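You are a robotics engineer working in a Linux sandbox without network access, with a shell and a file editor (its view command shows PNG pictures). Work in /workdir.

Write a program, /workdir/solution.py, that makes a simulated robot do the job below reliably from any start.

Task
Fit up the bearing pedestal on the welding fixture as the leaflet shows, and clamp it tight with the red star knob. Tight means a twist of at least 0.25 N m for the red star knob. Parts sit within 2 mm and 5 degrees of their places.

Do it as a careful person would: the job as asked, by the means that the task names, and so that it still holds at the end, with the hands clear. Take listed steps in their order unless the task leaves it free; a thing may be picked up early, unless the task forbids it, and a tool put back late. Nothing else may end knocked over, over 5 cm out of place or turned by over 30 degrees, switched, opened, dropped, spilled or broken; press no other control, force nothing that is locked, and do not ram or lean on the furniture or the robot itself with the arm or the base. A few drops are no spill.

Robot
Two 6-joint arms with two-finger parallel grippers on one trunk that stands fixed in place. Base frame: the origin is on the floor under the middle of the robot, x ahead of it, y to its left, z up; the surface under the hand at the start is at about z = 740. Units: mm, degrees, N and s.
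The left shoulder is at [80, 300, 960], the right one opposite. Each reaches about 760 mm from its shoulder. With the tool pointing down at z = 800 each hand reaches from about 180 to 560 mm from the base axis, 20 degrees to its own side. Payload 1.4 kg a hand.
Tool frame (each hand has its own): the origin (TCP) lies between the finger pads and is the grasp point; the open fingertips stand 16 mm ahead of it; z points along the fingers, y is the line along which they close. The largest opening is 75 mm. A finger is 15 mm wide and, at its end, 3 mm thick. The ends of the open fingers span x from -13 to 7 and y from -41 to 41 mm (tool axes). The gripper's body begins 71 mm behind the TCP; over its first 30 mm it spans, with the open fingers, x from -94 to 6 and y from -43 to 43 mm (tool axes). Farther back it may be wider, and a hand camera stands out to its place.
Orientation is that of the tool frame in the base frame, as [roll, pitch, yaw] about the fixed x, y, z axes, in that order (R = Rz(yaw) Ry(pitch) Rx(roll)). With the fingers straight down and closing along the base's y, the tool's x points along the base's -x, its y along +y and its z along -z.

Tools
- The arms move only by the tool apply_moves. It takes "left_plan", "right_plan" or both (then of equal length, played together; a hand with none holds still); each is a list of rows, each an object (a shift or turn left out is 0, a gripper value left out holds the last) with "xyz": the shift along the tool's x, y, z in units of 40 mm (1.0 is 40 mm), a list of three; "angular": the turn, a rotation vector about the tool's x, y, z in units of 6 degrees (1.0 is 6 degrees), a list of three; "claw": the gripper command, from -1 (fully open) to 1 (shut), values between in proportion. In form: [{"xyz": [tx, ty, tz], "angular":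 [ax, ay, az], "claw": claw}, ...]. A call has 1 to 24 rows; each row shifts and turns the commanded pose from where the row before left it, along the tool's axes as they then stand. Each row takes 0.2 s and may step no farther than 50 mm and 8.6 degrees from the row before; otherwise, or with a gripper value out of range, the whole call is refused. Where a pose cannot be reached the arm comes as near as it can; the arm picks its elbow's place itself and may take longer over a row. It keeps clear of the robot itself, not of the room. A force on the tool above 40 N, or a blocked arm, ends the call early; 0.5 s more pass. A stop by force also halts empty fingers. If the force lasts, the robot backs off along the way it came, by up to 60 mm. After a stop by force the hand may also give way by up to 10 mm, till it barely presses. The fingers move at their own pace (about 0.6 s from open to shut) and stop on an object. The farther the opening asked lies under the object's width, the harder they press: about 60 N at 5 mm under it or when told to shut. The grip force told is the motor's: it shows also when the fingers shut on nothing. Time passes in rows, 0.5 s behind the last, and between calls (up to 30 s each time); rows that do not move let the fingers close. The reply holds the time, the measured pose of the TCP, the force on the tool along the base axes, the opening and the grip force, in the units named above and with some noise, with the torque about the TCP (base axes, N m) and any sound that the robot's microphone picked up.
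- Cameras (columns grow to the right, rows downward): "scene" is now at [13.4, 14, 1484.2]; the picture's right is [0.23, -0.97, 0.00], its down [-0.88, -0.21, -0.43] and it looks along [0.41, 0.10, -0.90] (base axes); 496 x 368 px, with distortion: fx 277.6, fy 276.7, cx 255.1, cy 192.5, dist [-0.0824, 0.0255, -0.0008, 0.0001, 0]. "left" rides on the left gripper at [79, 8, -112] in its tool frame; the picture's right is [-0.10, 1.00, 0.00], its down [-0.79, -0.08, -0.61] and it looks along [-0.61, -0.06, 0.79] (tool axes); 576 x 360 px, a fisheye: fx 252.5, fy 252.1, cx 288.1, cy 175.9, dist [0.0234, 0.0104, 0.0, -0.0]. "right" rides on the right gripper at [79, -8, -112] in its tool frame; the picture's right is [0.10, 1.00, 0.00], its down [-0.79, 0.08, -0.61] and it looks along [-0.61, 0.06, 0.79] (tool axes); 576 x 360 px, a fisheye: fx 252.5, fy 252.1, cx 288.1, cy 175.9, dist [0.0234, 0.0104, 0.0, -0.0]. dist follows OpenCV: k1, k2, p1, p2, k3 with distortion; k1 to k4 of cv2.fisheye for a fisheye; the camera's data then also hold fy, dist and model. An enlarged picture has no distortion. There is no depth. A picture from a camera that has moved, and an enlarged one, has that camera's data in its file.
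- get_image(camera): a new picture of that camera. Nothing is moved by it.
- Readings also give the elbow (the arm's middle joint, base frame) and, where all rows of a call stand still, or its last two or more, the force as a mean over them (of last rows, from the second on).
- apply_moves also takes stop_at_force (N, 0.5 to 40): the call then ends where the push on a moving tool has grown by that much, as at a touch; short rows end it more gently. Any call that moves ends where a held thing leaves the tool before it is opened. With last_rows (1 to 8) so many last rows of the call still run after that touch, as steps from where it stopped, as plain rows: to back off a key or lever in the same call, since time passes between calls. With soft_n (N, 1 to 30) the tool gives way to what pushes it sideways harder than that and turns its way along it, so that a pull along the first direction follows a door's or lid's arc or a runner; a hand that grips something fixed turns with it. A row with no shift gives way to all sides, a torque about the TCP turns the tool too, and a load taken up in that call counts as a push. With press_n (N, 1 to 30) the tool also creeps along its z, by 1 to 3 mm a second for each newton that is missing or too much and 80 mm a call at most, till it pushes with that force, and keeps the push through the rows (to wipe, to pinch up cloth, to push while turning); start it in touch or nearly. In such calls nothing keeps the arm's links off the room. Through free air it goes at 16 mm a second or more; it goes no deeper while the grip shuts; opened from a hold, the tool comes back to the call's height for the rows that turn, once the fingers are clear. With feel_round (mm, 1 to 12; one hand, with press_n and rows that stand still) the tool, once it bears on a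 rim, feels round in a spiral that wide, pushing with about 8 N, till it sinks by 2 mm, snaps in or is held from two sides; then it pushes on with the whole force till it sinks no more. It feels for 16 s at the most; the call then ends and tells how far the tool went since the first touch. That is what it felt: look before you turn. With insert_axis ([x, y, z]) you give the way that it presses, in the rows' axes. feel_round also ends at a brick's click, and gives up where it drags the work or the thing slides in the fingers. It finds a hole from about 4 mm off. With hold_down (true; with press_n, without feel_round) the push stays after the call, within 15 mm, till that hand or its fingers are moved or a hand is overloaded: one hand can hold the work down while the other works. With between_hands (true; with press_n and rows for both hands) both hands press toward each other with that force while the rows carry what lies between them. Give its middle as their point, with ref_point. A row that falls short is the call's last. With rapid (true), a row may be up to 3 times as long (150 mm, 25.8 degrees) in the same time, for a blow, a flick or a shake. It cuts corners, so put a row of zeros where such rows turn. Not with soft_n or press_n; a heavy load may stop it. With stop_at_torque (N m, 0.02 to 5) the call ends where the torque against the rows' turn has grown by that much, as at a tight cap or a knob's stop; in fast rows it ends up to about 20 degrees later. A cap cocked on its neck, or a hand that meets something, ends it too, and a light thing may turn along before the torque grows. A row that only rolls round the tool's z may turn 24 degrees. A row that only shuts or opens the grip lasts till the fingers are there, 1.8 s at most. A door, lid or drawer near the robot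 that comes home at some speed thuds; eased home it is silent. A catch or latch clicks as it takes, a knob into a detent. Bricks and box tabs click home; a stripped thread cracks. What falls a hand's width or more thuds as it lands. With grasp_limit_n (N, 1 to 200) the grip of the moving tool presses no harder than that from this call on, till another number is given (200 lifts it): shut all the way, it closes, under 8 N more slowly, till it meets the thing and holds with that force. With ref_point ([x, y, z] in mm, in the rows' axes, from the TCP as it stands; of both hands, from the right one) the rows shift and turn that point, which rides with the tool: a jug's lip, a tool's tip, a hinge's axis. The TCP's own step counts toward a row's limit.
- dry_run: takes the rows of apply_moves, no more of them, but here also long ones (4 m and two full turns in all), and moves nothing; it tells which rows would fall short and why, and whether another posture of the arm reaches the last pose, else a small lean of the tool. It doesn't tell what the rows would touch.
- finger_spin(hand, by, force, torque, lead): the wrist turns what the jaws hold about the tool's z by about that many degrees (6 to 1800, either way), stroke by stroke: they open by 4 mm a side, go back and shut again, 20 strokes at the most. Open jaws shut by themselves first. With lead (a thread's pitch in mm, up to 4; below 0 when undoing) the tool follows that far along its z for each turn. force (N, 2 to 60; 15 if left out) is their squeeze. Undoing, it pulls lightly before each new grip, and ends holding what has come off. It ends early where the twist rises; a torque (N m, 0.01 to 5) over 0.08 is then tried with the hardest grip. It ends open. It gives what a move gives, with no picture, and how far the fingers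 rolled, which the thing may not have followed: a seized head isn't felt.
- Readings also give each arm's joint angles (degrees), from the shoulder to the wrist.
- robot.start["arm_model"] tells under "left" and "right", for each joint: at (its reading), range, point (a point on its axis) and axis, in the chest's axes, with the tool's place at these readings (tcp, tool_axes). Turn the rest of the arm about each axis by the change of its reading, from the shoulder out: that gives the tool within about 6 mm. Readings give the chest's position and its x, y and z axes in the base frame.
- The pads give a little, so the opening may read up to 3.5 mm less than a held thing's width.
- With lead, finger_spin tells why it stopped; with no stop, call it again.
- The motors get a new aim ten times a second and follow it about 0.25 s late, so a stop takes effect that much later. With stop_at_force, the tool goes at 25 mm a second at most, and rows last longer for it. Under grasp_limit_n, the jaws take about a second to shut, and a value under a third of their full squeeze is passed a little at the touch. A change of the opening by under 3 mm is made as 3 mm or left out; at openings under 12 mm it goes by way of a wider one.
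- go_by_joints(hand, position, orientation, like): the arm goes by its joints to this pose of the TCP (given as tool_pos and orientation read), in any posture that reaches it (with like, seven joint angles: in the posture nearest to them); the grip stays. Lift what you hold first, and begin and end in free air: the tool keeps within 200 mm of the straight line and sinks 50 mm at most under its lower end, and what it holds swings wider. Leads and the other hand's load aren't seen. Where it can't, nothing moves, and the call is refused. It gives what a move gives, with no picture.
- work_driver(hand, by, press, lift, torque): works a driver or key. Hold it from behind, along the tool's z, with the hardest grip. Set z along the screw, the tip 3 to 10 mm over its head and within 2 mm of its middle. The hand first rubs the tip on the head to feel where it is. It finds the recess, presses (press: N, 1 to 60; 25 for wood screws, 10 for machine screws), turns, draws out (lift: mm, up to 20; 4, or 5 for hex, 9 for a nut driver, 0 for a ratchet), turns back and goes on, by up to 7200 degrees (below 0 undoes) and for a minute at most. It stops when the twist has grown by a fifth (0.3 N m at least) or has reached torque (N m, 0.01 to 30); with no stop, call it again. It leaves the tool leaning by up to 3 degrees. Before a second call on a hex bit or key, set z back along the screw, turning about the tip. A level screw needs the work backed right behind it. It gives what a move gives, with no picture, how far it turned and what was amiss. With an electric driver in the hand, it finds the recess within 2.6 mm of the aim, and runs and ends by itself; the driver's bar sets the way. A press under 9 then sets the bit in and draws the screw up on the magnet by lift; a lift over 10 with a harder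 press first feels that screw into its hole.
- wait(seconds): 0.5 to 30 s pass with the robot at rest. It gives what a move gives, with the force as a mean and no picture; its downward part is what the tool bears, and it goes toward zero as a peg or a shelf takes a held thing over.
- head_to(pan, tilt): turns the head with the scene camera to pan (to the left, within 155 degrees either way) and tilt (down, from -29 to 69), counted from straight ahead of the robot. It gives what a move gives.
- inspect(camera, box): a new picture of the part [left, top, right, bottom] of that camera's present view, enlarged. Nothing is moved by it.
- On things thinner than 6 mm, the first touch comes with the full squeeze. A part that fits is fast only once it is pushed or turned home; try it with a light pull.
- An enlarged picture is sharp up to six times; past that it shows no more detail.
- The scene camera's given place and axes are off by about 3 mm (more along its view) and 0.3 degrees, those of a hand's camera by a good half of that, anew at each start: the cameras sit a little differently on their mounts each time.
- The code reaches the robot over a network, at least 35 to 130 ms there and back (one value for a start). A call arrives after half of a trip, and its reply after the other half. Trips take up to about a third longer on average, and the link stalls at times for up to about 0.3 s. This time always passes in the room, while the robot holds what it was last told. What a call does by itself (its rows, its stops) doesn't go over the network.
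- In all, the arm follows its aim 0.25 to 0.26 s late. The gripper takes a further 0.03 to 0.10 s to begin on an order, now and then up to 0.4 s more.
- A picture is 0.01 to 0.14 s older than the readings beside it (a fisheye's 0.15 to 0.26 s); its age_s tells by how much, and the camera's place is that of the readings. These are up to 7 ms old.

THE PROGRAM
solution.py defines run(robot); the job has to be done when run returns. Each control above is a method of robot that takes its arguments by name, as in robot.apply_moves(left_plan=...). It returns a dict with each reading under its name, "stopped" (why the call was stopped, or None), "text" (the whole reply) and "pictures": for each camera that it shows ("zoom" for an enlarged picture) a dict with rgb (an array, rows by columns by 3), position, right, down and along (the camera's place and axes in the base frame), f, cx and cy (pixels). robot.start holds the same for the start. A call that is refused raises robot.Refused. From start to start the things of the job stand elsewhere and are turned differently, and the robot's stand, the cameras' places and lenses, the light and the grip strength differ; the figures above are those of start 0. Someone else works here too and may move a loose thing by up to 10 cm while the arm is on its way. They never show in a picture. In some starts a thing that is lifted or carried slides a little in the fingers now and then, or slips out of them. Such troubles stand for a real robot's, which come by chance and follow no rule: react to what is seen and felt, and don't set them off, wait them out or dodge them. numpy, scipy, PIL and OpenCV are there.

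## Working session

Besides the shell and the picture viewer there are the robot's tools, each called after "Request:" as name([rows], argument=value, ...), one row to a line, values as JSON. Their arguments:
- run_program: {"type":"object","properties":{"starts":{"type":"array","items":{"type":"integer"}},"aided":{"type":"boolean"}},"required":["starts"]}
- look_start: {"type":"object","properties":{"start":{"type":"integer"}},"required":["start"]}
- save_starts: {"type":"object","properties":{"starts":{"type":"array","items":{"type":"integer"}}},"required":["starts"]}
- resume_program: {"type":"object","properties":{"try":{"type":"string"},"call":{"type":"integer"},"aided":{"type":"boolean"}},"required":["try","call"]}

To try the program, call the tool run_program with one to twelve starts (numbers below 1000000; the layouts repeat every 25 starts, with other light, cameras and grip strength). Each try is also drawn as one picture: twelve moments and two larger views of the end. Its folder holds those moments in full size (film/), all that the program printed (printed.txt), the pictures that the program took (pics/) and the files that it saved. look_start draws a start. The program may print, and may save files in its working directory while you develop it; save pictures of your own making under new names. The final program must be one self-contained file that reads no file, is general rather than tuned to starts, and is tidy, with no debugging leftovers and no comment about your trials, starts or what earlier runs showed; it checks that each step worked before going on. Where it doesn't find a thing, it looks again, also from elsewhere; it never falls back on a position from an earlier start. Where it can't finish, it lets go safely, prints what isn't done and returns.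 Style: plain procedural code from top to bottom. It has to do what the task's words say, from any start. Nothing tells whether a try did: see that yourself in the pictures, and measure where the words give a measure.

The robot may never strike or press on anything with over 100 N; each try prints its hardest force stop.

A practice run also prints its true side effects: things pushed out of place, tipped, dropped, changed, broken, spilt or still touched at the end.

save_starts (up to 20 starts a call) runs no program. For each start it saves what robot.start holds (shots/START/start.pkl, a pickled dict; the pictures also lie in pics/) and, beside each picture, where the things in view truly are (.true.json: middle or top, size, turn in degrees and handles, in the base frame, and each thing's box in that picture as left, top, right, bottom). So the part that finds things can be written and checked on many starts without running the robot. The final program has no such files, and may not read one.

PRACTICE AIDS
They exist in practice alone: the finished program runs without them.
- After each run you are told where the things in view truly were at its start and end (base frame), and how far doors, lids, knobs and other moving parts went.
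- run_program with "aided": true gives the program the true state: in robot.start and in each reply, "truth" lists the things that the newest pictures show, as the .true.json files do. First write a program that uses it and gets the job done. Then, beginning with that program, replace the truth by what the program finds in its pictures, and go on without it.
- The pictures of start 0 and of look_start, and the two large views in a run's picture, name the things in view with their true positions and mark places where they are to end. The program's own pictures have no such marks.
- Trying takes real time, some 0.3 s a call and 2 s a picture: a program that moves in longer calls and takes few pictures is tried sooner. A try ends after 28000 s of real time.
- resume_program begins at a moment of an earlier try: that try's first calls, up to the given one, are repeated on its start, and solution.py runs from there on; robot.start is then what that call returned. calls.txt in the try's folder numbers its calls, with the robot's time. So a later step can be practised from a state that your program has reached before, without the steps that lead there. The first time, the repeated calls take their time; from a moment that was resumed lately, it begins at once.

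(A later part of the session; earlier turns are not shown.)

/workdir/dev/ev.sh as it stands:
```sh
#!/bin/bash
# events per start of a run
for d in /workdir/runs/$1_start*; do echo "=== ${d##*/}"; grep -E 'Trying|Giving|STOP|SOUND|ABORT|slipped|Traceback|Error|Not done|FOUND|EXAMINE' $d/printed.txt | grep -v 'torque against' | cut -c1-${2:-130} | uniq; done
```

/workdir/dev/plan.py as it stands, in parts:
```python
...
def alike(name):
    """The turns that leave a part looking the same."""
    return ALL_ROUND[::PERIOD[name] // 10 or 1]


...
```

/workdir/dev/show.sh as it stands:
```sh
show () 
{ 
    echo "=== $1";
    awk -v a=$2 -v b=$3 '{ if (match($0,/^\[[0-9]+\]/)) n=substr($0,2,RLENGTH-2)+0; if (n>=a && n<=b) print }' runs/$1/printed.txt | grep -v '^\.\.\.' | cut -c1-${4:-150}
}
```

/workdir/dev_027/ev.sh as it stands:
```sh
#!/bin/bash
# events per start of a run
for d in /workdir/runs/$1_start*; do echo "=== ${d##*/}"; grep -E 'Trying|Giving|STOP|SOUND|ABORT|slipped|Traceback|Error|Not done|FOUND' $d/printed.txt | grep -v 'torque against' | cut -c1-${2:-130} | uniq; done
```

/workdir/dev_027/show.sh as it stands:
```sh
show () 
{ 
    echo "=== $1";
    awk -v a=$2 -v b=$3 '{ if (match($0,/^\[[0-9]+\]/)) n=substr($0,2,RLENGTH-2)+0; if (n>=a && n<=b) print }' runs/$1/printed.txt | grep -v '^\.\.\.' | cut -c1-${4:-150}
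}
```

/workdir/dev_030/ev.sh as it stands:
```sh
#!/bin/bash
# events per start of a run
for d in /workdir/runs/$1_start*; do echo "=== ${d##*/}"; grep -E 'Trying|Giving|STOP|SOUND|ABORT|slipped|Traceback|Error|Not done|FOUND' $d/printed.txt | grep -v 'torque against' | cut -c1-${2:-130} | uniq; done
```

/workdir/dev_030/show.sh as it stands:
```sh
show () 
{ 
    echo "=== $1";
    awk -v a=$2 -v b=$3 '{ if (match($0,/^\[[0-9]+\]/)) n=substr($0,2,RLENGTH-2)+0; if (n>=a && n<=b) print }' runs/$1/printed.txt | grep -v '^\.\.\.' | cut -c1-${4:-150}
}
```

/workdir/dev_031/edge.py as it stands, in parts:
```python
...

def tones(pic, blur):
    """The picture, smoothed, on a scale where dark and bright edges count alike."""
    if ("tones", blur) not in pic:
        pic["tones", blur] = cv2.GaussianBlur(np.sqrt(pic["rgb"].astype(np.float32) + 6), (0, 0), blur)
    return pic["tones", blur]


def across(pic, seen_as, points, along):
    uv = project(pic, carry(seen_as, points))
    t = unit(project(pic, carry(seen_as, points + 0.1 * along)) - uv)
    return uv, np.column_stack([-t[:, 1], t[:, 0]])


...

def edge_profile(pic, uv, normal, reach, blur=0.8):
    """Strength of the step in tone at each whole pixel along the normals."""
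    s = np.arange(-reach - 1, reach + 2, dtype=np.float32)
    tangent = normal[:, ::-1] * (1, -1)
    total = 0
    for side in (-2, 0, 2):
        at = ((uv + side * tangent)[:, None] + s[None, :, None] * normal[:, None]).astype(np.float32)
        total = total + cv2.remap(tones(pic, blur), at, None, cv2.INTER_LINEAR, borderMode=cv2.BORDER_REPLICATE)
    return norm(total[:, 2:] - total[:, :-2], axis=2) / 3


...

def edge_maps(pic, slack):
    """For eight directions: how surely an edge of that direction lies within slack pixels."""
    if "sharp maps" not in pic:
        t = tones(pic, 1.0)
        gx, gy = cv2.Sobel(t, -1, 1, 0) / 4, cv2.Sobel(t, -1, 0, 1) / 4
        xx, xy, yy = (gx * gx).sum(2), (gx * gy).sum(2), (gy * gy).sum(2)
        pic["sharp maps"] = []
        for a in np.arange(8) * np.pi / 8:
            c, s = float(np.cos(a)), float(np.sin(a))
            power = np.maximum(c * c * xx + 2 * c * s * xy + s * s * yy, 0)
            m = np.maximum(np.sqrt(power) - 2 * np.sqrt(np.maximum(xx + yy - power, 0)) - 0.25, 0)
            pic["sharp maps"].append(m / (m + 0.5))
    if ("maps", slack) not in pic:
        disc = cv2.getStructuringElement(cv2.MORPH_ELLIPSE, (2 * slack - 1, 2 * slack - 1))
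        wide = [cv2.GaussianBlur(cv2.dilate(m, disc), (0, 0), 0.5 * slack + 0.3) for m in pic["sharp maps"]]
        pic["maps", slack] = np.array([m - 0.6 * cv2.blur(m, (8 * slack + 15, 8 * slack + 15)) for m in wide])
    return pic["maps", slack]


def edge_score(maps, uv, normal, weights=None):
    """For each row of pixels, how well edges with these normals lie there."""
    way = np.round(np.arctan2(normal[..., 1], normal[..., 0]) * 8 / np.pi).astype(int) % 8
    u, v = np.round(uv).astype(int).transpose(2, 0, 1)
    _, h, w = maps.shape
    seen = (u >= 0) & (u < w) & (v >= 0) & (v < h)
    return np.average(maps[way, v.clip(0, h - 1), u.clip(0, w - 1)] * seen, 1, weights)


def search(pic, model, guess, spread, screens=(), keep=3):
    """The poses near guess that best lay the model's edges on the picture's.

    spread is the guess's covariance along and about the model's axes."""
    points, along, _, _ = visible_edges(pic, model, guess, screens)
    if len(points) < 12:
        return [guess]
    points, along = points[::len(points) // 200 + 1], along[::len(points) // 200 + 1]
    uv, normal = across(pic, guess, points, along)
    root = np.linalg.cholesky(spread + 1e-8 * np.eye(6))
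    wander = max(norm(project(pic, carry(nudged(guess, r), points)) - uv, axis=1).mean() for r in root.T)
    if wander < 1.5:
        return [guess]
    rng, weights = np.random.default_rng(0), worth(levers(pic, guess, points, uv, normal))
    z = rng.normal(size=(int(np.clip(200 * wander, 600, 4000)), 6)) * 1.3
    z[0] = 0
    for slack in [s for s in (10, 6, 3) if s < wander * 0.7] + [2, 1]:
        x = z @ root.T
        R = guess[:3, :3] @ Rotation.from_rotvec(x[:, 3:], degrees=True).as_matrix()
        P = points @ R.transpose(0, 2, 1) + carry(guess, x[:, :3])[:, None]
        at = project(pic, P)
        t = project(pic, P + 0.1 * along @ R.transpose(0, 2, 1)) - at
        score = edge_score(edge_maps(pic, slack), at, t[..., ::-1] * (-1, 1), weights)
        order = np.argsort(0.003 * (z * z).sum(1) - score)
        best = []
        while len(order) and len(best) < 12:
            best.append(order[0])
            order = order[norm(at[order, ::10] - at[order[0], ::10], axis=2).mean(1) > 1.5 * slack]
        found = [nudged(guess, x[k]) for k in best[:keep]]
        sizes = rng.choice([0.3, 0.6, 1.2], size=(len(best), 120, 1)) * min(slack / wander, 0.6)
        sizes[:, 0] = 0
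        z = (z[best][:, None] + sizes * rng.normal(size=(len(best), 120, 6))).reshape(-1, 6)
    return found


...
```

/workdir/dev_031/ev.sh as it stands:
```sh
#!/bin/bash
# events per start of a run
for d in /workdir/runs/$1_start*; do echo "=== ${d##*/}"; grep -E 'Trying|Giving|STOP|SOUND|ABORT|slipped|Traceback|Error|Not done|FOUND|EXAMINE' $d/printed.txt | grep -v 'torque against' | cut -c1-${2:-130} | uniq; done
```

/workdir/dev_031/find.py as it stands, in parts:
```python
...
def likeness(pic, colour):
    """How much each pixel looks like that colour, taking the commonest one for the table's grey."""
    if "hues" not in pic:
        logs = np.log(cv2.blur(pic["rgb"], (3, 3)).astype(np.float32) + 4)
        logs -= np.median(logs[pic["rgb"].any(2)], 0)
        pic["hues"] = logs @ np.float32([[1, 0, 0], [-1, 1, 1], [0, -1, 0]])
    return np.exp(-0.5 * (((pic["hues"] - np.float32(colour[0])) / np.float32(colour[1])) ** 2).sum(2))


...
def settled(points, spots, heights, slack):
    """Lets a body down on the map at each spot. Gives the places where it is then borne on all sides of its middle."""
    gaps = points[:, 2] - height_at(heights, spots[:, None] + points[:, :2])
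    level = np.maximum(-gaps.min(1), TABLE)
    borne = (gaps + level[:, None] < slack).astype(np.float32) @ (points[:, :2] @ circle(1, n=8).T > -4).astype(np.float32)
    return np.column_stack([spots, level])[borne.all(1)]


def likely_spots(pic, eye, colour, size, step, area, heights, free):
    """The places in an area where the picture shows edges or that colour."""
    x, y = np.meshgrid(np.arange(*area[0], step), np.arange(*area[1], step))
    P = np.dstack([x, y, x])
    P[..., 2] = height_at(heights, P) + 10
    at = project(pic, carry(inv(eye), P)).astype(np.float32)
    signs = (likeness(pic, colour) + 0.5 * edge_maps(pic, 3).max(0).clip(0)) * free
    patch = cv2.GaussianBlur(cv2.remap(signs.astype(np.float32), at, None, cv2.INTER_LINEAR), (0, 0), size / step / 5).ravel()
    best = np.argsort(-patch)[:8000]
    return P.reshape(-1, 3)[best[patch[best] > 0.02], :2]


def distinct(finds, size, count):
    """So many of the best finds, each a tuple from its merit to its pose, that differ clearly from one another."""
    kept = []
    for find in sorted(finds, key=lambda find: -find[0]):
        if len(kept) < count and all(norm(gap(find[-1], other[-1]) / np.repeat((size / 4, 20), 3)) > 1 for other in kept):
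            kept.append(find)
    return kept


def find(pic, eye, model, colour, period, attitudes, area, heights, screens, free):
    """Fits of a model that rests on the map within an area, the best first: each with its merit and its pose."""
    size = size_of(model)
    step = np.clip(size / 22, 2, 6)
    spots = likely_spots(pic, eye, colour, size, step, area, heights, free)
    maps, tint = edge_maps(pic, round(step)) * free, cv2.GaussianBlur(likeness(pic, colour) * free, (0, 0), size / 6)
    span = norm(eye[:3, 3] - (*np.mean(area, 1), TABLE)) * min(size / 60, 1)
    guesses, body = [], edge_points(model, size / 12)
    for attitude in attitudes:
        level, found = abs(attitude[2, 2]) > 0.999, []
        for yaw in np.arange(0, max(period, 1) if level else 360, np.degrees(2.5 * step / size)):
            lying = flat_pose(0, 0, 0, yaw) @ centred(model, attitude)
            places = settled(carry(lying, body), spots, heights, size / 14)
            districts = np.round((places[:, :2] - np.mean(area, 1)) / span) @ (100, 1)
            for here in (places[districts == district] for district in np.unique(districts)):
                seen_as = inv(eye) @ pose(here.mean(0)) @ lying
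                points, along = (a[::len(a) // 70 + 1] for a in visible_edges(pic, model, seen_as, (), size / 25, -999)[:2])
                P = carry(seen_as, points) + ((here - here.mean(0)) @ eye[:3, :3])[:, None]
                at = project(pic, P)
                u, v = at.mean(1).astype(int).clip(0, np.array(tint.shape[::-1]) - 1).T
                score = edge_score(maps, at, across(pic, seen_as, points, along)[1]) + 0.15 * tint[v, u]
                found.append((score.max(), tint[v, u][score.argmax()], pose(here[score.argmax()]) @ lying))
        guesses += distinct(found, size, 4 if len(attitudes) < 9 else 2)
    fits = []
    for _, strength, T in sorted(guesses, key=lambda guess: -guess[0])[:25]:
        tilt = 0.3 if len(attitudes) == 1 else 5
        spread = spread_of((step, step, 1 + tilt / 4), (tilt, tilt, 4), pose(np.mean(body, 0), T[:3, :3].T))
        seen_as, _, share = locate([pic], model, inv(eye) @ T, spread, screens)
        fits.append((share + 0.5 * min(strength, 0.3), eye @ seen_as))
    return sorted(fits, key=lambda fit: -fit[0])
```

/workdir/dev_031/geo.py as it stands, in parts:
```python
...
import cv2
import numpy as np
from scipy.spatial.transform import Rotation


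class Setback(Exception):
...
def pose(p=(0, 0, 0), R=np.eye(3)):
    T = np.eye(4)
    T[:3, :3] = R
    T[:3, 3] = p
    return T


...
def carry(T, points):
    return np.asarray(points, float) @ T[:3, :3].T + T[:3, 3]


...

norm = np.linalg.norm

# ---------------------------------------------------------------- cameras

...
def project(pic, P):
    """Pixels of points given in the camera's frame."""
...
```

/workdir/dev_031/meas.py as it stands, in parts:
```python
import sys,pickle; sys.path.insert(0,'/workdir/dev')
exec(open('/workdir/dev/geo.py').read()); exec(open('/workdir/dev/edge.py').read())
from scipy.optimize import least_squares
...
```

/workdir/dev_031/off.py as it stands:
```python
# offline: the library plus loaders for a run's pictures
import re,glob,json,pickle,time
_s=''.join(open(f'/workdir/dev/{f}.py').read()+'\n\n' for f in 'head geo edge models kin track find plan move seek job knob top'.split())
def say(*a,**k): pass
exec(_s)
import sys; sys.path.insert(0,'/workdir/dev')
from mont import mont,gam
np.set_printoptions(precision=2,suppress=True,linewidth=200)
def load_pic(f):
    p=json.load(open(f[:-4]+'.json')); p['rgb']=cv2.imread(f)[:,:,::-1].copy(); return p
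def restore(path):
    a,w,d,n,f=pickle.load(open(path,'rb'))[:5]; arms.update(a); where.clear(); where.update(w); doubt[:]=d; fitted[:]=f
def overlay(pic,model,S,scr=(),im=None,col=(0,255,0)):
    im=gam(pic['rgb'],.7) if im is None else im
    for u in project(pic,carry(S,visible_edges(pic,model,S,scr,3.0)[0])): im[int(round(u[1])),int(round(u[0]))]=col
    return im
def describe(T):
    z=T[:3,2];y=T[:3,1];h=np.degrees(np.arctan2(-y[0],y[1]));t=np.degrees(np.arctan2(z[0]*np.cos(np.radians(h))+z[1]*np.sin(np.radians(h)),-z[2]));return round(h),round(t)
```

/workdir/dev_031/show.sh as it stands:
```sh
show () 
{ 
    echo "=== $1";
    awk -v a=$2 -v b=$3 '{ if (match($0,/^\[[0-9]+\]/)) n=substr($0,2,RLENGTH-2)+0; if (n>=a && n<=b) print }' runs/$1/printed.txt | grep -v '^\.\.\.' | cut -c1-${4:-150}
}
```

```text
....................................................................................................................................................................................................................................................................................................................................................................................................................................................................................................................................................................................................................................................................................................................................................................................................................................................................................................................................................................................................................................................................................................................................................................................................................................................................................................................................................................................................................................................................................................................................................................................................................................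................................................................................................................................................................................................................................................................................................................................................................................................................................................................................................................................................................................................................................................................................................................................................................................................................................................................................................................................... END 845 real 1341 fitted 12

start 2: the program did not end by itself; ended at 12 s after 10 calls; force stops 0; side effects: none; picture: runs/032_start2/film.png
truly, at the start (base frame, mm): locating pin middle [348.0, -413.0, 762.0], turned 132.0 degrees; locating pin middle [337.0, -106.0, 762.0], turned 115.0 degrees; foot plate middle [453.0, 272.0, 763.0], turned -70.0 degrees; top plate middle [544.0, 305.0, 763.0], turned -70.0 degrees; side plate middle [544.0, -271.0, 774.0], turned -96.0 degrees; cross web middle [452.0, -261.0, 769.0], turned -96.0 degrees; side plate middle [590.0, -276.0, 774.0], turned -96.0 degrees; cross web middle [498.0, -266.0, 769.0], turned -96.0 degrees; turned boss middle [308.0, 248.0, 751.0], turned -155.0 degrees; copper clamp pad middle [622.0, 113.0, 745.0], turned 56.0 degrees; red star knob middle [627.0, -83.0, 753.0], turned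 52.0 degrees; pin holder middle [365.0, -255.0, 751.0], turned -90.0 degrees; plate rest middle [499.0, 288.0, 750.0], turned -70.0 degrees; plate holder middle [521.0, -268.0, 749.0], turned -96.0 degrees; new tip middle [430.0, 440.0, 767.0], turned -90.0 degrees; tip holder middle [430.0, 440.0, 747.0], turned -90.0 degrees
truly, at the end (base frame, mm): locating pin middle [348.0, -413.0, 762.0], turned 132.0 degrees; locating pin middle [337.0, -106.0, 762.0], turned 115.0 degrees; foot plate middle [453.0, 272.0, 763.0], turned -70.0 degrees; top plate middle [544.0, 305.0, 763.0], turned -70.0 degrees; side plate middle [544.0, -271.0, 774.0], turned -96.0 degrees; cross web middle [452.0, -261.0, 769.0], turned -96.0 degrees; side plate middle [590.0, -276.0, 774.0], turned -96.0 degrees; cross web middle [498.0, -266.0, 769.0], turned -96.0 degrees; turned boss middle [308.0, 248.0, 751.0], turned -155.0 degrees; copper clamp pad middle [622.0, 113.0, 745.0], turned 56.0 degrees; red star knob middle [627.0, -83.0, 753.0], turned 52.0 degrees; rusty flat bar middle [115.0, -742.0, 826.0], turned -88.0 degrees; rusty flat bar middle [43.0, -741.0, 826.0], turned -86.0 degrees; rusty flat bar middle [187.0, -739.0, 826.0], turned -88.0 degrees; rusty flat bar middle [257.0, -741.0, 826.0], turned -93.0 degrees; gas nozzle middle [430.0, 590.0, 856.0], turned -90.0 degrees
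[10] spot fixture [1.09, 1.09, 0.62] [520.78 -10.5  775.47  89.99]

start 6: the program ran to its end; ended at 2130 s after 1334 calls; force stops 0; side effects: none; picture: runs/032_start6/film.png
truly, at the start (base frame, mm): locating pin middle [468.0, 48.0, 762.0], turned 55.0 degrees; locating pin middle [487.0, -398.0, 762.0], turned -125.0 degrees; foot plate middle [562.0, 246.0, 763.0], turned -127.0 degrees; top plate middle [639.0, 188.0, 763.0], turned -127.0 degrees; side plate middle [573.0, -295.0, 774.0], turned -87.0 degrees; cross web middle [481.0, -300.0, 769.0], turned -87.0 degrees; side plate middle [618.0, -293.0, 774.0], turned -87.0 degrees; cross web middle [527.0, -298.0, 769.0], turned -87.0 degrees; turned boss middle [366.0, 27.0, 751.0], turned 106.0 degrees; copper clamp pad middle [412.0, -192.0, 745.0], turned -76.0 degrees; red star knob middle [415.0, 123.0, 753.0], turned -89.0 degrees; pin holder middle [415.0, -305.0, 751.0], turned -90.0 degrees; new tip middle [480.0, 390.0, 767.0], turned -90.0 degrees; tip holder middle [480.0, 390.0, 747.0], turned -90.0 degrees; plate holder middle [550.0, -297.0, 749.0], turned -87.0 degrees; gas nozzle middle [480.0, 540.0, 856.0], turned -90.0 degrees
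truly, at the end (base frame, mm): locating pin middle [570.0, -10.0, 781.0], turned 44.0 degrees; locating pin middle [570.0, -110.0, 781.0], turned -75.0 degrees; foot plate middle [570.0, -60.0, 789.0], turned -90.0 degrees; top plate middle [570.0, -61.0, 843.0], turned -90.0 degrees; side plate middle [552.0, -60.0, 816.0], turned -90.0 degrees; cross web middle [570.0, -87.0, 816.0], turned 0.0 degrees; side plate middle [588.0, -60.0, 816.0], turned -90.0 degrees; cross web middle [571.0, -33.0, 816.0], turned 0.0 degrees; turned boss middle [570.0, -60.0, 851.0], turned 55.0 degrees; copper clamp pad middle [571.0, -60.0, 867.0], turned -7.0 degrees; red star knob middle [570.0, -60.0, 885.0], turned -104.0 degrees; rusty flat bar middle [93.0, -791.0, 826.0], turned -86.0 degrees; rusty flat bar middle [165.0, -792.0, 826.0], turned -88.0 degrees; rusty flat bar middle [237.0, -789.0, 826.0], turned -88.0 degrees; rusty flat bar middle [307.0, -791.0, 826.0], turned -93.0 degrees; gas nozzle middle [480.0, 540.0, 856.0], turned -90.0 degrees
....................................................................................................................................................................................................................................................................................................................................................................................................................................................................................................................................................................................................................................................................................................................................................................................................................................................................................................................................................................................................................................................................................................................................................................................................................................................................................................................................................................................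.................................................................................................................................................................................................................................................................................................................................................................................................................................................................................................................................................................................................................................................................................................................................................................................................................................................................................................................................................................................................................................................................................................................................................................................. END 1334 real 1943 fitted 12

start 4: the program ran to its end; ended at 1627 s after 908 calls; force stops 2, the hardest at 41 N; side effects: none; picture: runs/032_start4/film.png
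truly, at the start (base frame, mm): locating pin middle [364.0, -178.0, 762.0], turned 43.0 degrees; locating pin middle [567.0, -224.0, 762.0], turned 8.0 degrees; foot plate middle [420.0, 220.0, 763.0], turned -72.0 degrees; top plate middle [512.0, 249.0, 763.0], turned -72.0 degrees; side plate middle [511.0, -352.0, 774.0], turned -110.0 degrees; cross web middle [425.0, -320.0, 769.0], turned -110.0 degrees; side plate middle [555.0, -368.0, 774.0], turned -110.0 degrees; cross web middle [468.0, -336.0, 769.0], turned -110.0 degrees; turned boss middle [588.0, 93.0, 751.0], turned -40.0 degrees; copper clamp pad middle [568.0, 8.0, 745.0], turned -159.0 degrees; red star knob middle [255.0, 175.0, 753.0], turned -66.0 degrees; new tip middle [380.0, 390.0, 767.0], turned -90.0 degrees; pin holder middle [315.0, -305.0, 751.0], turned -90.0 degrees; tip holder middle [380.0, 390.0, 747.0], turned -90.0 degrees; plate rest middle [466.0, 234.0, 750.0], turned -72.0 degrees; plate holder middle [490.0, -344.0, 749.0], turned -110.0 degrees
truly, at the end (base frame, mm): locating pin middle [470.0, -10.0, 781.0], turned -60.0 degrees; foot plate middle [470.0, -60.0, 789.0], turned -89.0 degrees; top plate middle [470.0, -60.0, 843.0], turned -90.0 degrees; side plate middle [452.0, -60.0, 816.0], turned -89.0 degrees; cross web middle [471.0, -88.0, 816.0], turned 0.0 degrees; side plate middle [488.0, -60.0, 816.0], turned -89.0 degrees; cross web middle [470.0, -33.0, 816.0], turned 0.0 degrees; turned boss middle [471.0, -60.0, 851.0], turned -59.0 degrees; copper clamp pad middle [471.0, -60.0, 867.0], turned 32.0 degrees; red star knob middle [470.0, -60.0, 885.0], turned -176.0 degrees; rusty flat bar middle [65.0, -792.0, 826.0], turned -88.0 degrees;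 rusty flat bar middle [137.0, -789.0, 826.0], turned -88.0 degrees; rusty flat bar middle [-7.0, -791.0, 826.0], turned -86.0 degrees; rusty flat bar middle [207.0, -791.0, 826.0], turned -93.0 degrees; gas nozzle middle [380.0, 540.0, 856.0], turned -90.0 degrees; dull steel handle middle [127.0, -1052.0, 870.0], turned -73.0 degrees
..............................................................................................................................................................................................................................................................................................................................................................................................................................................................................................................................................................................................................................................................................................................................................................................................................................................................................................................................................................................................................................................................................................................................................................................................................................................................................................................................................................................................................................................................................................................................................................................................................................................................................................................................................................................................................................................................................................................................................................................................................................................................................................................................................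......................................................................................................................................................................................................................................................................................................................................................................................................................... END 908 real 1494 fitted 12
```

```bash
cd /workdir; for s in 18 29 12 2; do echo == $s; ls -la runs/032_start$s; cat runs/032_start$s/printed.txt | tail -5; tail -3 runs/032_start$s/calls.txt; done; free -m; nproc; ulimit -a | head -20; dmesg 2>/dev/null | tail -5; cat /sys/fs/cgroup/memory.max /sys/fs/cgroup/memory.peak /sys/fs/cgroup/memory.events 2>/dev/null
```

```text
== 18
total 4468
drwxr-xr-x  4 agent agent    4096 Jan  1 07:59 .
drwxr-xr-x 87 agent agent    4096 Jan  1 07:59 ..
-rw-r--r--  1 agent agent     180 Jan  1  1970 calls.txt
drwxr-xr-x  2 agent agent    4096 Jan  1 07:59 film
-rw-r--r--  1 agent agent 1228661 Jan  1  1970 film.png
drwxr-xr-x  2 agent agent    4096 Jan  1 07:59 pics
-rw-r--r--  1 agent agent      71 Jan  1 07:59 printed.txt
-rw-r--r--  1 agent agent   95572 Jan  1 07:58 solution.py
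-rw-r--r--  1 agent agent 3220753 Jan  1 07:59 survey_10.pkl
[10] spot fixture [1.11, 0.57, 0.55] [ 468.17 -113.08  774.07   90.12]
8 12.2 s inspect
9 12.3 s inspect
10 12.4 s inspect
== 29
total 4444
drwxr-xr-x  4 agent agent    4096 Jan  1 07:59 .
drwxr-xr-x 87 agent agent    4096 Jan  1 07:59 ..
-rw-r--r--  1 agent agent     180 Jan  1  1970 calls.txt
drwxr-xr-x  2 agent agent    4096 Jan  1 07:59 film
-rw-r--r--  1 agent agent 1226849 Jan  1  1970 film.png
drwxr-xr-x  2 agent agent    4096 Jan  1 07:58 pics
-rw-r--r--  1 agent agent      67 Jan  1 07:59 printed.txt
-rw-r--r--  1 agent agent   95572 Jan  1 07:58 solution.py
-rw-r--r--  1 agent agent 3197092 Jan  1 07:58 survey_10.pkl
[10] spot fixture [1.06, 0.54, 0.53] [471.59 -57.42 777.1   90.03]
8 11.8 s inspect
9 11.8 s inspect
10 11.9 s inspect
== 12
total 4432
drwxr-xr-x  4 agent agent    4096 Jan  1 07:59 .
drwxr-xr-x 87 agent agent    4096 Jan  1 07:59 ..
-rw-r--r--  1 agent agent     180 Jan  1  1970 calls.txt
drwxr-xr-x  2 agent agent    4096 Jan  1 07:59 film
-rw-r--r--  1 agent agent 1182151 Jan  1  1970 film.png
drwxr-xr-x  2 agent agent    4096 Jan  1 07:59 pics
-rw-r--r--  1 agent agent      71 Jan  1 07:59 printed.txt
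-rw-r--r--  1 agent agent   95572 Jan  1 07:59 solution.py
-rw-r--r--  1 agent agent 3229024 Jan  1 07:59 survey_10.pkl
[10] spot fixture [1.07, 0.58, 0.57] [ 473.13 -255.27  774.27   90.26]
8 12.4 s inspect
9 12.5 s inspect
10 12.7 s inspect
== 2
total 4556
drwxr-xr-x  4 agent agent    4096 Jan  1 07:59 .
drwxr-xr-x 87 agent agent    4096 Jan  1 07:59 ..
-rw-r--r--  1 agent agent     180 Jan  1  1970 calls.txt
drwxr-xr-x  2 agent agent    4096 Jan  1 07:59 film
-rw-r--r--  1 agent agent 1303962 Jan  1  1970 film.png
drwxr-xr-x  2 agent agent    4096 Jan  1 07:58 pics
-rw-r--r--  1 agent agent      67 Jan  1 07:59 printed.txt
-rw-r--r--  1 agent agent   95572 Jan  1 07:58 solution.py
-rw-r--r--  1 agent agent 3232474 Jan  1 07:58 survey_10.pkl
[10] spot fixture [1.09, 1.09, 0.62] [520.78 -10.5  775.47  89.99]
8 12.0 s inspect
9 12.1 s inspect
10 12.1 s inspect
               total        used        free      shared  buff/cache   available
Mem:            3984         345        3663          13         199        3639
Swap:              0           0           0
2
real-time non-blocking time  (microseconds, -R) unlimited
core file size              (blocks, -c) 0
data seg size               (kbytes, -d) unlimited
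scheduling priority                 (-e) 0
file size                   (blocks, -f) unlimited
pending signals                     (-i) 15873
max locked memory           (kbytes, -l) 8192
max memory size             (kbytes, -m) unlimited
open files                          (-n) 20000
pipe size                (512 bytes, -p) 8
POSIX message queues         (bytes, -q) 819200
real-time priority                  (-r) 0
stack size                  (kbytes, -s) 8192
cpu time                   (seconds, -t) unlimited
max user processes                  (-u) 15873
virtual memory              (kbytes, -v) unlimited
file locks                          (-x) unlimited
```

```bash
cd /workdir; bash dev/ev.sh 032 170
```

```text
=== 032_start12
=== 032_start13
Trying again: the knob is not where it was.
[655] EXAMINE knob [594.13 292.28 753.  ] [(280, np.float64(0.81), 0, [542.0, 257.0, 753.0]), (277, np.float64(0.8), 0, [542.0, 257.0, 753.0]), (120, np.float64(0.52), 18
[841] STOP stopped in row 3 (left hand): the torque grew by the amount asked; the commanded pose is now the measured one
=== 032_start16
[739] STOP stopped in row 4 (right hand): the torque grew by the amount asked; the commanded pose is now the measured one
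=== 032_start18
=== 032_start19
[156] STOP stopped in row 12 (left hand): the held thing left the tool; the commanded pose is now the measured one
Trying again: the left hand met something.
The foot plate has slipped out of the fingers.
[166] EXAMINE foot plate [378.9  143.26 806.54] [(656, np.float64(0.87), 1, [375.0, 146.0, 766.0]), (619, np.float64(0.88), 1, [375.0, 146.0, 765.0])]
[800] STOP stopped in row 4 (right hand): the torque grew by the amount asked; the commanded pose is now the measured one
=== 032_start2
=== 032_start29
=== 032_start4
[56] STOP stopped in row 5 (right hand): the held thing left the tool; the commanded pose is now the measured one
Trying again: the right hand met something.
The first pin has slipped out of the fingers.
[65] EXAMINE first pin [ 570.76 -225.25  878.75] [(130, np.float64(0.93), 0, [569.0, -225.0, 763.0]), (3, np.float64(0.31), 71, [571.0, -219.0, 752.0]), (-6, np.float64(0
Trying again: the first pin is not where it was.
[88] EXAMINE first pin [ 568.58 -224.7   763.23] [(104, np.float64(0.8), 89, [612.0, -159.0, 752.0]), (35, np.float64(0.5), 90, [613.0, -158.0, 752.0]), (7, np.float64(0.
[729] STOP stopped in row 10 (right hand): the force on the tool passed its limit at 41 N (the readings are from after the stop); the commanded pose is now the measured o
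Trying again: the right hand met something.
[744] STOP stopped in row 9 (right hand): the force on the tool passed its limit at 41 N (the readings are from after the stop); the commanded pose is now the measured on
Trying again: the right hand met something.
[894] STOP stopped in row 4 (right hand): the torque grew by the amount asked; the commanded pose is now the measured one
=== 032_start51
Trying again: the knob is not where it was.
[635] EXAMINE knob [353.08 -46.86 753.  ] [(307, np.float64(0.86), 1, [324.0, 22.0, 750.0]), (294, np.float64(0.84), 1, [324.0, 22.0, 750.0]), (152, np.float64(0.57), 179
[826] STOP stopped in row 3 (left hand): the torque grew by the amount asked; the commanded pose is now the measured one
=== 032_start54
[679] STOP stopped in row 9 (right hand): the force on the tool passed its limit at 42 N (the readings are from after the stop); the commanded pose is now the measured on
Trying again: the right hand met something.
[695] STOP stopped in row 7 (right hand): the force on the tool passed its limit at 40 N (the readings are from after the stop); the commanded pose is now the measured on
Trying again: the right hand met something.
[832] STOP stopped in row 3 (right hand): the torque grew by the amount asked; the commanded pose is now the measured one
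=== 032_start57
[469] STOP stopped in row 6 (left hand): the held thing left the tool; the commanded pose is now the measured one
Trying again: the left arm was stopped on its way.
The top plate has slipped out of the fingers.
[478] EXAMINE top plate [540.53 139.79 872.48] [(359, np.float64(0.81), 7, [517.0, 158.0, 750.0]), (359, np.float64(0.81), 7, [517.0, 158.0, 750.0])]
[565] STOP stopped in row 9 (right hand): the held thing left the tool; the commanded pose is now the measured one
Trying again: the right hand met something.
The top plate has slipped out of the fingers.
[574] EXAMINE top plate [ 385.71 -423.7   778.85] [(352, np.float64(0.77), 1, [370.0, -418.0, 743.0]), (340, np.float64(0.76), 1, [370.0, -418.0, 743.0]), (27, np.float64
[948] STOP stopped in row 3 (right hand): the torque grew by the amount asked; the commanded pose is now the measured one
=== 032_start6
[135] STOP stopped in row 6 (left hand): the arm was blocked (hand on something outside); the commanded pose is now the measured one
Trying again: the left hand met something.
[474] STOP stopped in row 4 (right hand): the arm was blocked (hand on something outside); the commanded pose is now the measured one
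Trying again: the right hand met something.
[476] STOP stopped in row 12 (right hand): the held thing left the tool; the commanded pose is now the measured one
Trying again: the right hand met something.
The foot plate has slipped out of the fingers.
[485] EXAMINE foot plate [567.43 -60.17 927.65] [(569, np.float64(0.85), 1, [565.0, -54.0, 789.0]), (569, np.float64(0.86), 1, [565.0, -54.0, 789.0]), (-142, np.float64(0
[1321] STOP stopped in row 4 (right hand): the torque grew by the amount asked; the commanded pose is now the measured one
```

```bash
cd /workdir; python3 - <<'P'
p='/workdir/dev/edge.py'; s=open(p).read()
old=s[s.index('def edge_maps(pic, slack):'):s.index('def edge_score(')]
new='''def edge_maps(pic, slack):
    """For eight directions: how surely, in per cent, an edge of that direction lies within slack pixels."""
    if "sharp maps" not in pic:
        xx, xy, yy = np.zeros((3, *pic["rgb"].shape[:2]), np.float32)
        for channel in range(3):
            t = cv2.GaussianBlur(tones(pic)[..., channel], (0, 0), 0.6)
            gx, gy = cv2.Sobel(t, -1, 1, 0) / 4, cv2.Sobel(t, -1, 0, 1) / 4
            xx, xy, yy = xx + gx * gx, xy + gx * gy, yy + gy * gy
        pic["sharp maps"] = []
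        for a in np.arange(8) * np.pi / 8:
            c, s = float(np.cos(a)), float(np.sin(a))
            power = np.maximum(c * c * xx + 2 * c * s * xy + s * s * yy, 0)
            m = np.maximum(np.sqrt(power) - 2 * np.sqrt(np.maximum(xx + yy - power, 0)) - 0.25, 0)
            pic["sharp maps"].append(np.round(250 * m / (m + 0.5)).astype(np.uint8))
    if ("maps", slack) not in pic:
        disc, around = cv2.getStructuringElement(cv2.MORPH_ELLIPSE, (2 * slack - 1,) * 2), (8 * slack + 15,) * 2
        wide = (cv2.GaussianBlur(cv2.dilate(m, disc) / np.float32(2.5), (0, 0), 0.5 * slack + 0.3) for m in pic["sharp maps"])
        pic["maps", slack] = np.array([np.round(m - 0.6 * cv2.blur(m, around)).astype(np.int8) for m in wide])
    return pic["maps", slack]


'''
s=s.replace(old,new)
s=s.replace('''def tones(pic, blur):
    """The picture, smoothed, on a scale where dark and bright edges count alike."""
    if ("tones", blur) not in pic:
        pic["tones", blur] = cv2.GaussianBlur(np.sqrt(pic["rgb"].astype(np.float32) + 6), (0, 0), blur)
    return pic["tones", blur]
''','''def tones(pic):
    """The picture, smoothed, on a scale where dark and bright edges count alike."""
    if "tones" not in pic:
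        pic["tones"] = cv2.GaussianBlur(np.sqrt(pic["rgb"] + np.float32(6)), (0, 0), 0.8)
    return pic["tones"]
''')
s=s.replace("def edge_profile(pic, uv, normal, reach, blur=0.8):","def edge_profile(pic, uv, normal, reach):").replace("tones(pic, blur), at","tones(pic), at")
s=s.replace("* seen, 1, weights)\n","* seen, 1, weights) / 100\n")
old=s[s.index("        x = z @ root.T\n"):s.index("        order = np.argsort(0.003")]
new='''        x = z @ root.T
        score, marks = in_batches(lambda steps: try_steps(pic, slack, guess, steps, points, along, weights), x)
'''
s=s.replace(old,new)
s=s.replace("norm(at[order, ::10] - at[order[0], ::10], axis=2)","norm(marks[order] - marks[order[0]], axis=2)")
s=s.replace('''def search(pic, model''','''def try_steps(pic, slack, guess, steps, points, along, weights):
    """For each step from the guess: how well these edge points then lie on edges, and the pixels of a few of them."""
    R = guess[:3, :3] @ Rotation.from_rotvec(steps[:, 3:], degrees=True).as_matrix()
    P = points @ R.transpose(0, 2, 1) + carry(guess, steps[:, :3])[:, None]
    at = project(pic, P)
    t = project(pic, P + 0.1 * along @ R.transpose(0, 2, 1)) - at
    return edge_score(edge_maps(pic, slack), at, t[..., ::-1] * (-1, 1), weights), at[:, ::10].copy()


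def search(pic, model''')
open(p,'w').write(s)

p='/workdir/dev/geo.py'; s=open(p).read()
s=s.replace('''norm = np.linalg.norm

''','''def in_batches(work, rows):
    """The arrays that work gives for these rows, made a few hundred rows at a time to spare memory."""
    return [np.concatenate(parts) for parts in zip(*map(work, np.array_split(rows, len(rows) // 300 + 1)))]


''').replace('''from scipy.spatial.transform import Rotation

''','''from scipy.spatial.transform import Rotation

''').replace("import numpy as np\n","import numpy as np\nfrom numpy.linalg import norm\n")
open(p,'w').write(s)

p='/workdir/dev/find.py'; s=open(p).read()
s=s.replace('''        logs = np.log(cv2.blur(pic["rgb"], (3, 3)).astype(np.float32) + 4)
        logs -= np.median(logs[pic["rgb"].any(2)], 0)
        pic["hues"] = logs @ np.float32([[1, 0, 0], [-1, 1, 1], [0, -1, 0]])
    return np.exp(-0.5 * (((pic["hues"] - np.float32(colour[0])) / np.float32(colour[1])) ** 2).sum(2))
''','''        filled = pic["rgb"].any(2)
        logs = (np.log(channel + np.float32(4)) for channel in cv2.split(cv2.blur(pic["rgb"], (3, 3))))
        red, green, blue = (log - np.median(log[filled]) for log in logs)
        pic["hues"] = red - green, green - blue, green
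    return np.exp(-0.5 * sum(((hue - mean) / spread) ** 2 for hue, mean, spread in zip(pic["hues"], *colour)))
''')
s=s.replace('''Gives the places where it is then borne on all sides of its middle."""''','''Gives its places, and whether it is borne on all sides of its middle."""''')
s=s.replace("return np.column_stack([spots, level])[borne.all(1)]","return np.column_stack([spots, level]), borne.all(1)")
s=s.replace("0.5 * edge_maps(pic, 3).max(0).clip(0))","edge_maps(pic, 3).max(0).clip(0) / np.float32(200))").replace("signs.astype(np.float32), at","signs, at")
s=s.replace("edge_maps(pic, round(step)) * free,","edge_maps(pic, round(step)) * (free > 0),")
s=s.replace('''            places = settled(carry(lying, body), spots, heights, size / 14)
''','''            places, borne = in_batches(lambda some: settled(carry(lying, body), some, heights, size / 14), spots)
            places = places[borne]
''')
old=s[s.index("                P = carry(seen_as, points) + ((here"):s.index("        guesses += distinct(found")]
new='''                shifts, normal = (here - here.mean(0)) @ eye[:3, :3], across(pic, seen_as, points, along)[1]
                score, strength = in_batches(lambda some: try_shifts(pic, maps, tint, carry(seen_as, points), normal, some), shifts)
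                found.append((score.max(), strength[score.argmax()], pose(here[score.argmax()]) @ lying))
'''
s=s.replace(old,new)
s=s.replace('''def distinct(''','''def try_shifts(pic, maps, tint, points, normal, shifts):
    """For each shift of these edge points in the camera's frame: how well they fit, and the tint between them."""
    at = project(pic, points + shifts[:, None])
    u, v = at.mean(1).astype(int).clip(0, np.array(tint.shape[::-1]) - 1).T
    return edge_score(maps, at, normal) + 0.15 * tint[v, u], tint[v, u]


def distinct(''')
open(p,'w').write(s)
P
cat dev/head.py; head -20 dev/geo.py; grep -n "tones(\|edge_maps(" dev/*.py | cut -c1-110; sed -i 's/^def say(\*a,\*\*k): pass/def say(*a,**k):\n    if VERB: print(*a)\nVERB=0/' dev/off.py; sed -i 's/^rss(.import.)/rss("import"); VERB=1/' /tmp/m.py; OMP_NUM_THREADS=1 python3 /tmp/m.py; cat /tmp/s.py
```

```text
"""Fits up the bearing pedestal on the welding fixture and clamps it with the star knob."""
import functools
import itertools

import cv2
import numpy as np
from numpy.linalg import norm
from scipy.spatial.transform import Rotation


class Setback(Exception):
    """A step did not work out, and can be tried again."""


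class Impasse(Exception):
    """The job cannot go on."""


# ---------------------------------------------------------------- poses


dev/edge.py:122:def tones(pic):
dev/edge.py:154:        total = total + cv2.remap(tones(pic), at, None, cv2.INTER_LINEAR, borderMode=cv2.BORDE
dev/edge.py:171:def edge_maps(pic, slack):
dev/edge.py:176:            t = cv2.GaussianBlur(tones(pic)[..., channel], (0, 0), 0.6)
dev/edge.py:207:    return edge_score(edge_maps(pic, slack), at, t[..., ::-1] * (-1, 1), weights), at[:, ::10]
dev/find.py:70:    signs = (likeness(pic, colour) + edge_maps(pic, 3).max(0).clip(0) / np.float32(200)) * free
dev/find.py:97:    maps, tint = edge_maps(pic, round(step)) * (free > 0), cv2.GaussianBlur(likeness(pic, colou
import now 157 peak 162 t 0.0
(673, 1595, 3)
spot fixture [1.11, 0.57, 0.55] [ 468.17 -113.08  774.07   90.12]
fixture now 261 peak 270 t 3.2
spot rack [1.09, 1.08, 0.68] [ 457.84 -392.72  739.47  -81.5 ]
rack now 270 peak 270 t 10.2
spot rest [1.03, 0.57, 0.38] [534.73 136.29 739.46 -88.81]
rest now 270 peak 270 t 16.3
spot pin holder [1.01, 1.01, 0.49] [ 313.53 -357.78  739.6    90.21]
pin holder now 278 peak 277 t 17.8
spot tip holder [1.06, 1.03, 0.91] [376.34 334.4  739.59  -0.15]
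tip holder now 278 peak 277 t 18.6
spot tray [0.74, 0.71, 0.71] [533.25 344.8  739.71  89.98]
tray now 278 peak 277 t 20.1
spot knob [0.89, 0.79, 0.47] [336.21  90.06 739.86  18.01]
knob now 278 peak 277 t 21.0
spot pad [1.04, 0.34, 0.26] [ 239.21 -220.96  739.85    0.07]
pad now 278 peak 277 t 21.2
spot first pin [1.04, 0.37, 0.14] [ 303.43 -185.55  739.9    -0.16]
first pin now 278 peak 277 t 21.3
spot second pin [0.96, 0.37, 0.22] [ 382.41 -246.05  740.1    -0.  ]
second pin now 278 peak 277 t 21.5
spot boss [1.0, 0.54, 0.37] [333.35 245.07 740.05   0.05]
boss now 278 peak 277 t 21.7
{'rgb': 3, 'hues': 12, 'tones': 12, 'sharp maps': 8, ('maps', 3): 8, ('maps', 6): 8, ('maps', 2): 8, ('maps', 1): 8, ('maps', 5): 8}
freed now 219 peak 277 t 21.7
plan first pin now 219 peak 277 t 21.9
plan foot plate now 229 peak 277 t 22.0
plan knob now 229 peak 277 t 22.2
plan fallen knob now 229 peak 277 t 22.3
plan fallen foot now 229 peak 277 t 22.4
exec(open('/workdir/dev/off.py').read())
out=[]
def say(*a): out.append(f"{''.join(w[0] for w in a[1].split()) if ' ' in a[1] else a[1][:3]} {a[2][0] if a[2] else 0}"+(f"/{a[2][1]}" if len(a[2])>1 and a[1] in ('pad','boss','knob','second pin') else ''))
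ds=sorted(set(f.rsplit('/',1)[0] for f in glob.glob('/workdir/runs/0[23]*/survey_*.pkl')))
for d in ds[int(sys.argv[1])::2]:
    f=sorted(glob.glob(d+'/survey_*.pkl'),key=lambda f:int(f.split('_')[-1][:-4]))[0]
    pic,eye,w=pickle.load(open(f,'rb'))
    if w: continue
    where.clear(); out.clear(); t=time.time()
    for name in ("fixture", "rack", "rest", "pin holder", "tip holder", "tray", "knob", "pad", "first pin", "second pin", "boss"): note(name,pic,eye)
    old=[np.array(l.split('[')[2].split(']')[0].split()[:2],float) for l in open(d+'/printed.txt') if '] spot' in l and 'None' not in l][:11]
    diff=[n for n in where if n not in HOMES['rack'] and n not in HOMES['rest'] and old and min(norm(where[n][:2,3]-o) for o in old)>2.5]
    i=int(d.split('start')[1])%25
    pickle.dump(dict(where),open(f'/tmp/lay_{i}.pkl','wb'))
    print(d[-11:],' '.join(out),diff,round(time.time()-t),flush=True)
```

```bash
cd /workdir; (OMP_NUM_THREADS=1 python3 /tmp/s.py 0 > /tmp/s0.txt 2>&1; OMP_NUM_THREADS=1 python3 /tmp/s.py 1 > /tmp/s1.txt 2>&1) & 
cd /workdir; source dev/show.sh; show 032_start54 640 720 150 | grep -v 'see .* \(fixture\|rack\)'; python3 - <<'P'
import pickle,numpy as np
tr=pickle.load(open('/workdir/runs/032_start54/trace.pkl','rb'))
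for n,k,kw,r in tr:
    if 676<=n<=697:
        h=[x for x in kw if x.endswith('_plan')]
        h=h[0][:-5] if h else 'right'
        print(n,k,h,len(kw.get(h+'_plan',[])),r[h+'_tool_pos'],r[h+'_joint angles'],r[h+'_ft_force'])
P
```

```text
=== 032_start54
[644]   hidden fixture
[644]   see right knob 0.74 [-0.06  0.13 -0.01 -0.06  0.07  1.97] UP
[644]   over knob 10.399999999999991 [  0.02  -0.55 -18.95  -0.41   0.26  -1.94]
[645]     down 23.2 stuck 0 miss [-1.05  2.2   0.1 ] lead [ 0.77 -1.28 -0.45] F [-0.52 -1.05  1.01]
[646]     down 18.5 stuck 0 miss [-0.84  0.55  0.08] lead [-0.07  0.48 -0.37] F [-0.21 -0.86  2.53]
[647]     down 14.2 done miss [ 0.2  -0.52  0.19] lead [-0.75  0.92 -1.36] F [ 0.2  -0.95  2.5 ]
[649]   hidden fixture
[649]   see right knob 0.83 [-0.89  1.52 -0.14  0.06 -0.01 -0.45] UP
[649]   over knob 10.399999999999991 [-0.91 -1.87 -3.33  0.12  0.13  0.64]
[653]     down 12.6 stuck 0 miss [-0.16 -0.01 -0.05] lead [ 0.52 -0.78  0.39] F [-0.22  0.46  2.17]
[654]     down 9.8 stuck 0 miss [-0.73 -1.69 -0.4 ] lead [ 0.4  -0.78 -3.63] F [-0.57  0.39  4.19]
[655]     down 9.4 stuck 1 miss [-0.55 -1.99 -0.59] lead [-0.18 -2.14 -6.18] F [-3.41 -2.37 12.81]
[655]   on stud 9.430669488703886 [-0.55 -1.99 -7.89 -0.71  0.41 -0.59]
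[657]   pull 8.5 8.0 [-7.36 -5.    4.26]
[658]   pull 8.5 8.4 [-2.97 -0.41  0.84]
[659]   pull 8.5 8.5 [-2.54 -1.56 -5.5 ]
[660]   pull 8.5 8.9 [-0.58 -1.94 -8.82]
[661]   pull 8.5 9.3 [  2.43   0.24 -11.27]
[665]   see right knob 0.81 [-0.67 -0.37 -1.08 -0.23 -0.22  0.11] 
[665] SEATED? knob [ 1.63 10.01  0.41] [-0.48  1.56 10.01]
[665] CHECKPOINT tightening t 1045 real 1030
[672]   see right knob 0.83 [ 0.94 -2.11 -1.99 -0.25 -0.28 -0.03] 
[677]   see right knob 0.87 [-0.18  0.15 -0.74 -0.06 -0.04  0.04] 
[679] STOP stopped in row 9 (right hand): the force on the tool passed its limit at 42 N (the readings are from after the stop); the commanded pose is
Trying again: the right hand met something.
[682] CHECKPOINT tightening t 1076 real 1053
[687]   see right knob 0.81 [-0.14 -0.8  -0.5  -0.3  -0.1  19.66] UP
[692]   see right knob 0.87 [ 0.35 -0.07 -0.17  0.05  0.1  -0.01] 
[695] STOP stopped in row 7 (right hand): the force on the tool passed its limit at 40 N (the readings are from after the stop); the commanded pose is
Trying again: the right hand met something.
[698] CHECKPOINT tightening t 1101 real 1070
[703]   see right knob 0.83 [-0.74  1.03  0.03  0.18  0.04 -2.38] UP
[706]   see right knob 0.86 [ 0.16  0.12 -0.   -0.    0.02 -0.01] 
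[707]   stroke 0 right h 7.01 (69, 10) 120.0
[708] gripped knob 40.6 [-0.24 -1.18  0.54 -0.1   0.1  -0.06]
[716]   stroke 1 right h 6.51 (70, 10) 120.0
[717] gripped knob 40.0 [ 0.88 -1.2   1.53  0.18 -0.17 -0.32]
678 apply_moves right 9 [444.8, -67.2, 921.1] [32.0, 42.6, 0.0, 58.3, 76.6, 77.9, -74.7] [-9.6, -3.2, 25.9]
679 apply_moves right 10 [446.7, -63.7, 924.4] [32.3, 42.4, 0.0, 57.8, 76.2, 77.9, -74.3] [-7.2, -2.6, 12.4]
680 wait right 0 [446.6, -63.8, 924.5] [32.3, 42.4, 0.0, 57.8, 76.3, 78.0, -74.3] [-6.3, -2.7, 13.6]
681 apply_moves right 3 [445.2, -64.4, 924.8] [32.3, 42.4, 0.0, 57.8, 76.7, 78.0, -74.2] [-6.4, -1.0, 13.7]
682 apply_moves right 13 [459.1, -58.5, 957.5] [32.0, 43.2, 0.0, 49.1, 80.6, 78.0, -74.2] [0.9, 0.9, -3.0]
683 apply_moves right 3 [458.8, -59.8, 957.5] [31.9, 43.1, 0.0, 49.3, 80.7, 78.0, -74.3] [8.7, 5.3, 1.1]
684 apply_moves right 4 [464.3, -55.2, 953.6] [31.9, 44.3, 0.0, 48.1, 80.2, 77.5, -75.9] [-9.3, -5.6, -3.9]
685 apply_moves right 5 [457.9, -57.8, 937.0] [31.9, 44.7, 0.0, 51.0, 79.4, 77.2, -76.0] [-0.6, -0.5, 0.8]
688 apply_moves right 5 [467.8, -50.8, 950.4] [32.0, 45.5, 0.0, 46.8, 80.0, 77.2, -76.0] [-2.0, -0.6, -0.5]
689 apply_moves right 9 [484.8, -40.6, 949.4] [32.0, 46.7, 0.0, 45.4, 80.0, 76.9, -95.8] [1.4, 1.3, -2.8]
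690 apply_moves right 7 [454.5, -59.2, 927.7] [32.0, 44.2, 0.0, 54.1, 81.2, 76.8, -96.1] [8.1, 5.2, 0.5]
693 apply_moves right 7 [454.8, -59.8, 921.7] [31.9, 42.2, 0.0, 58.9, 77.1, 76.8, -96.6] [-0.4, -0.1, 20.1]
694 apply_moves right 8 [455.6, -60.0, 913.0] [31.7, 43.6, 0.0, 58.4, 77.0, 76.6, -95.7] [-9.5, -4.9, 28.4]
695 apply_moves right 7 [456.9, -59.5, 922.2] [31.7, 42.8, 0.0, 57.7, 77.4, 76.6, -95.3] [-6.1, -2.6, 14.3]
696 wait right 0 [456.8, -59.5, 922.3] [31.7, 42.8, 0.0, 57.7, 77.5, 76.6, -95.3] [-6.0, -3.2, 14.0]
697 apply_moves right 3 [455.8, -60.5, 922.5] [31.7, 42.9, 0.0, 57.5, 78.0, 76.5, -95.3] [-7.2, -2.1, 14.7]
```

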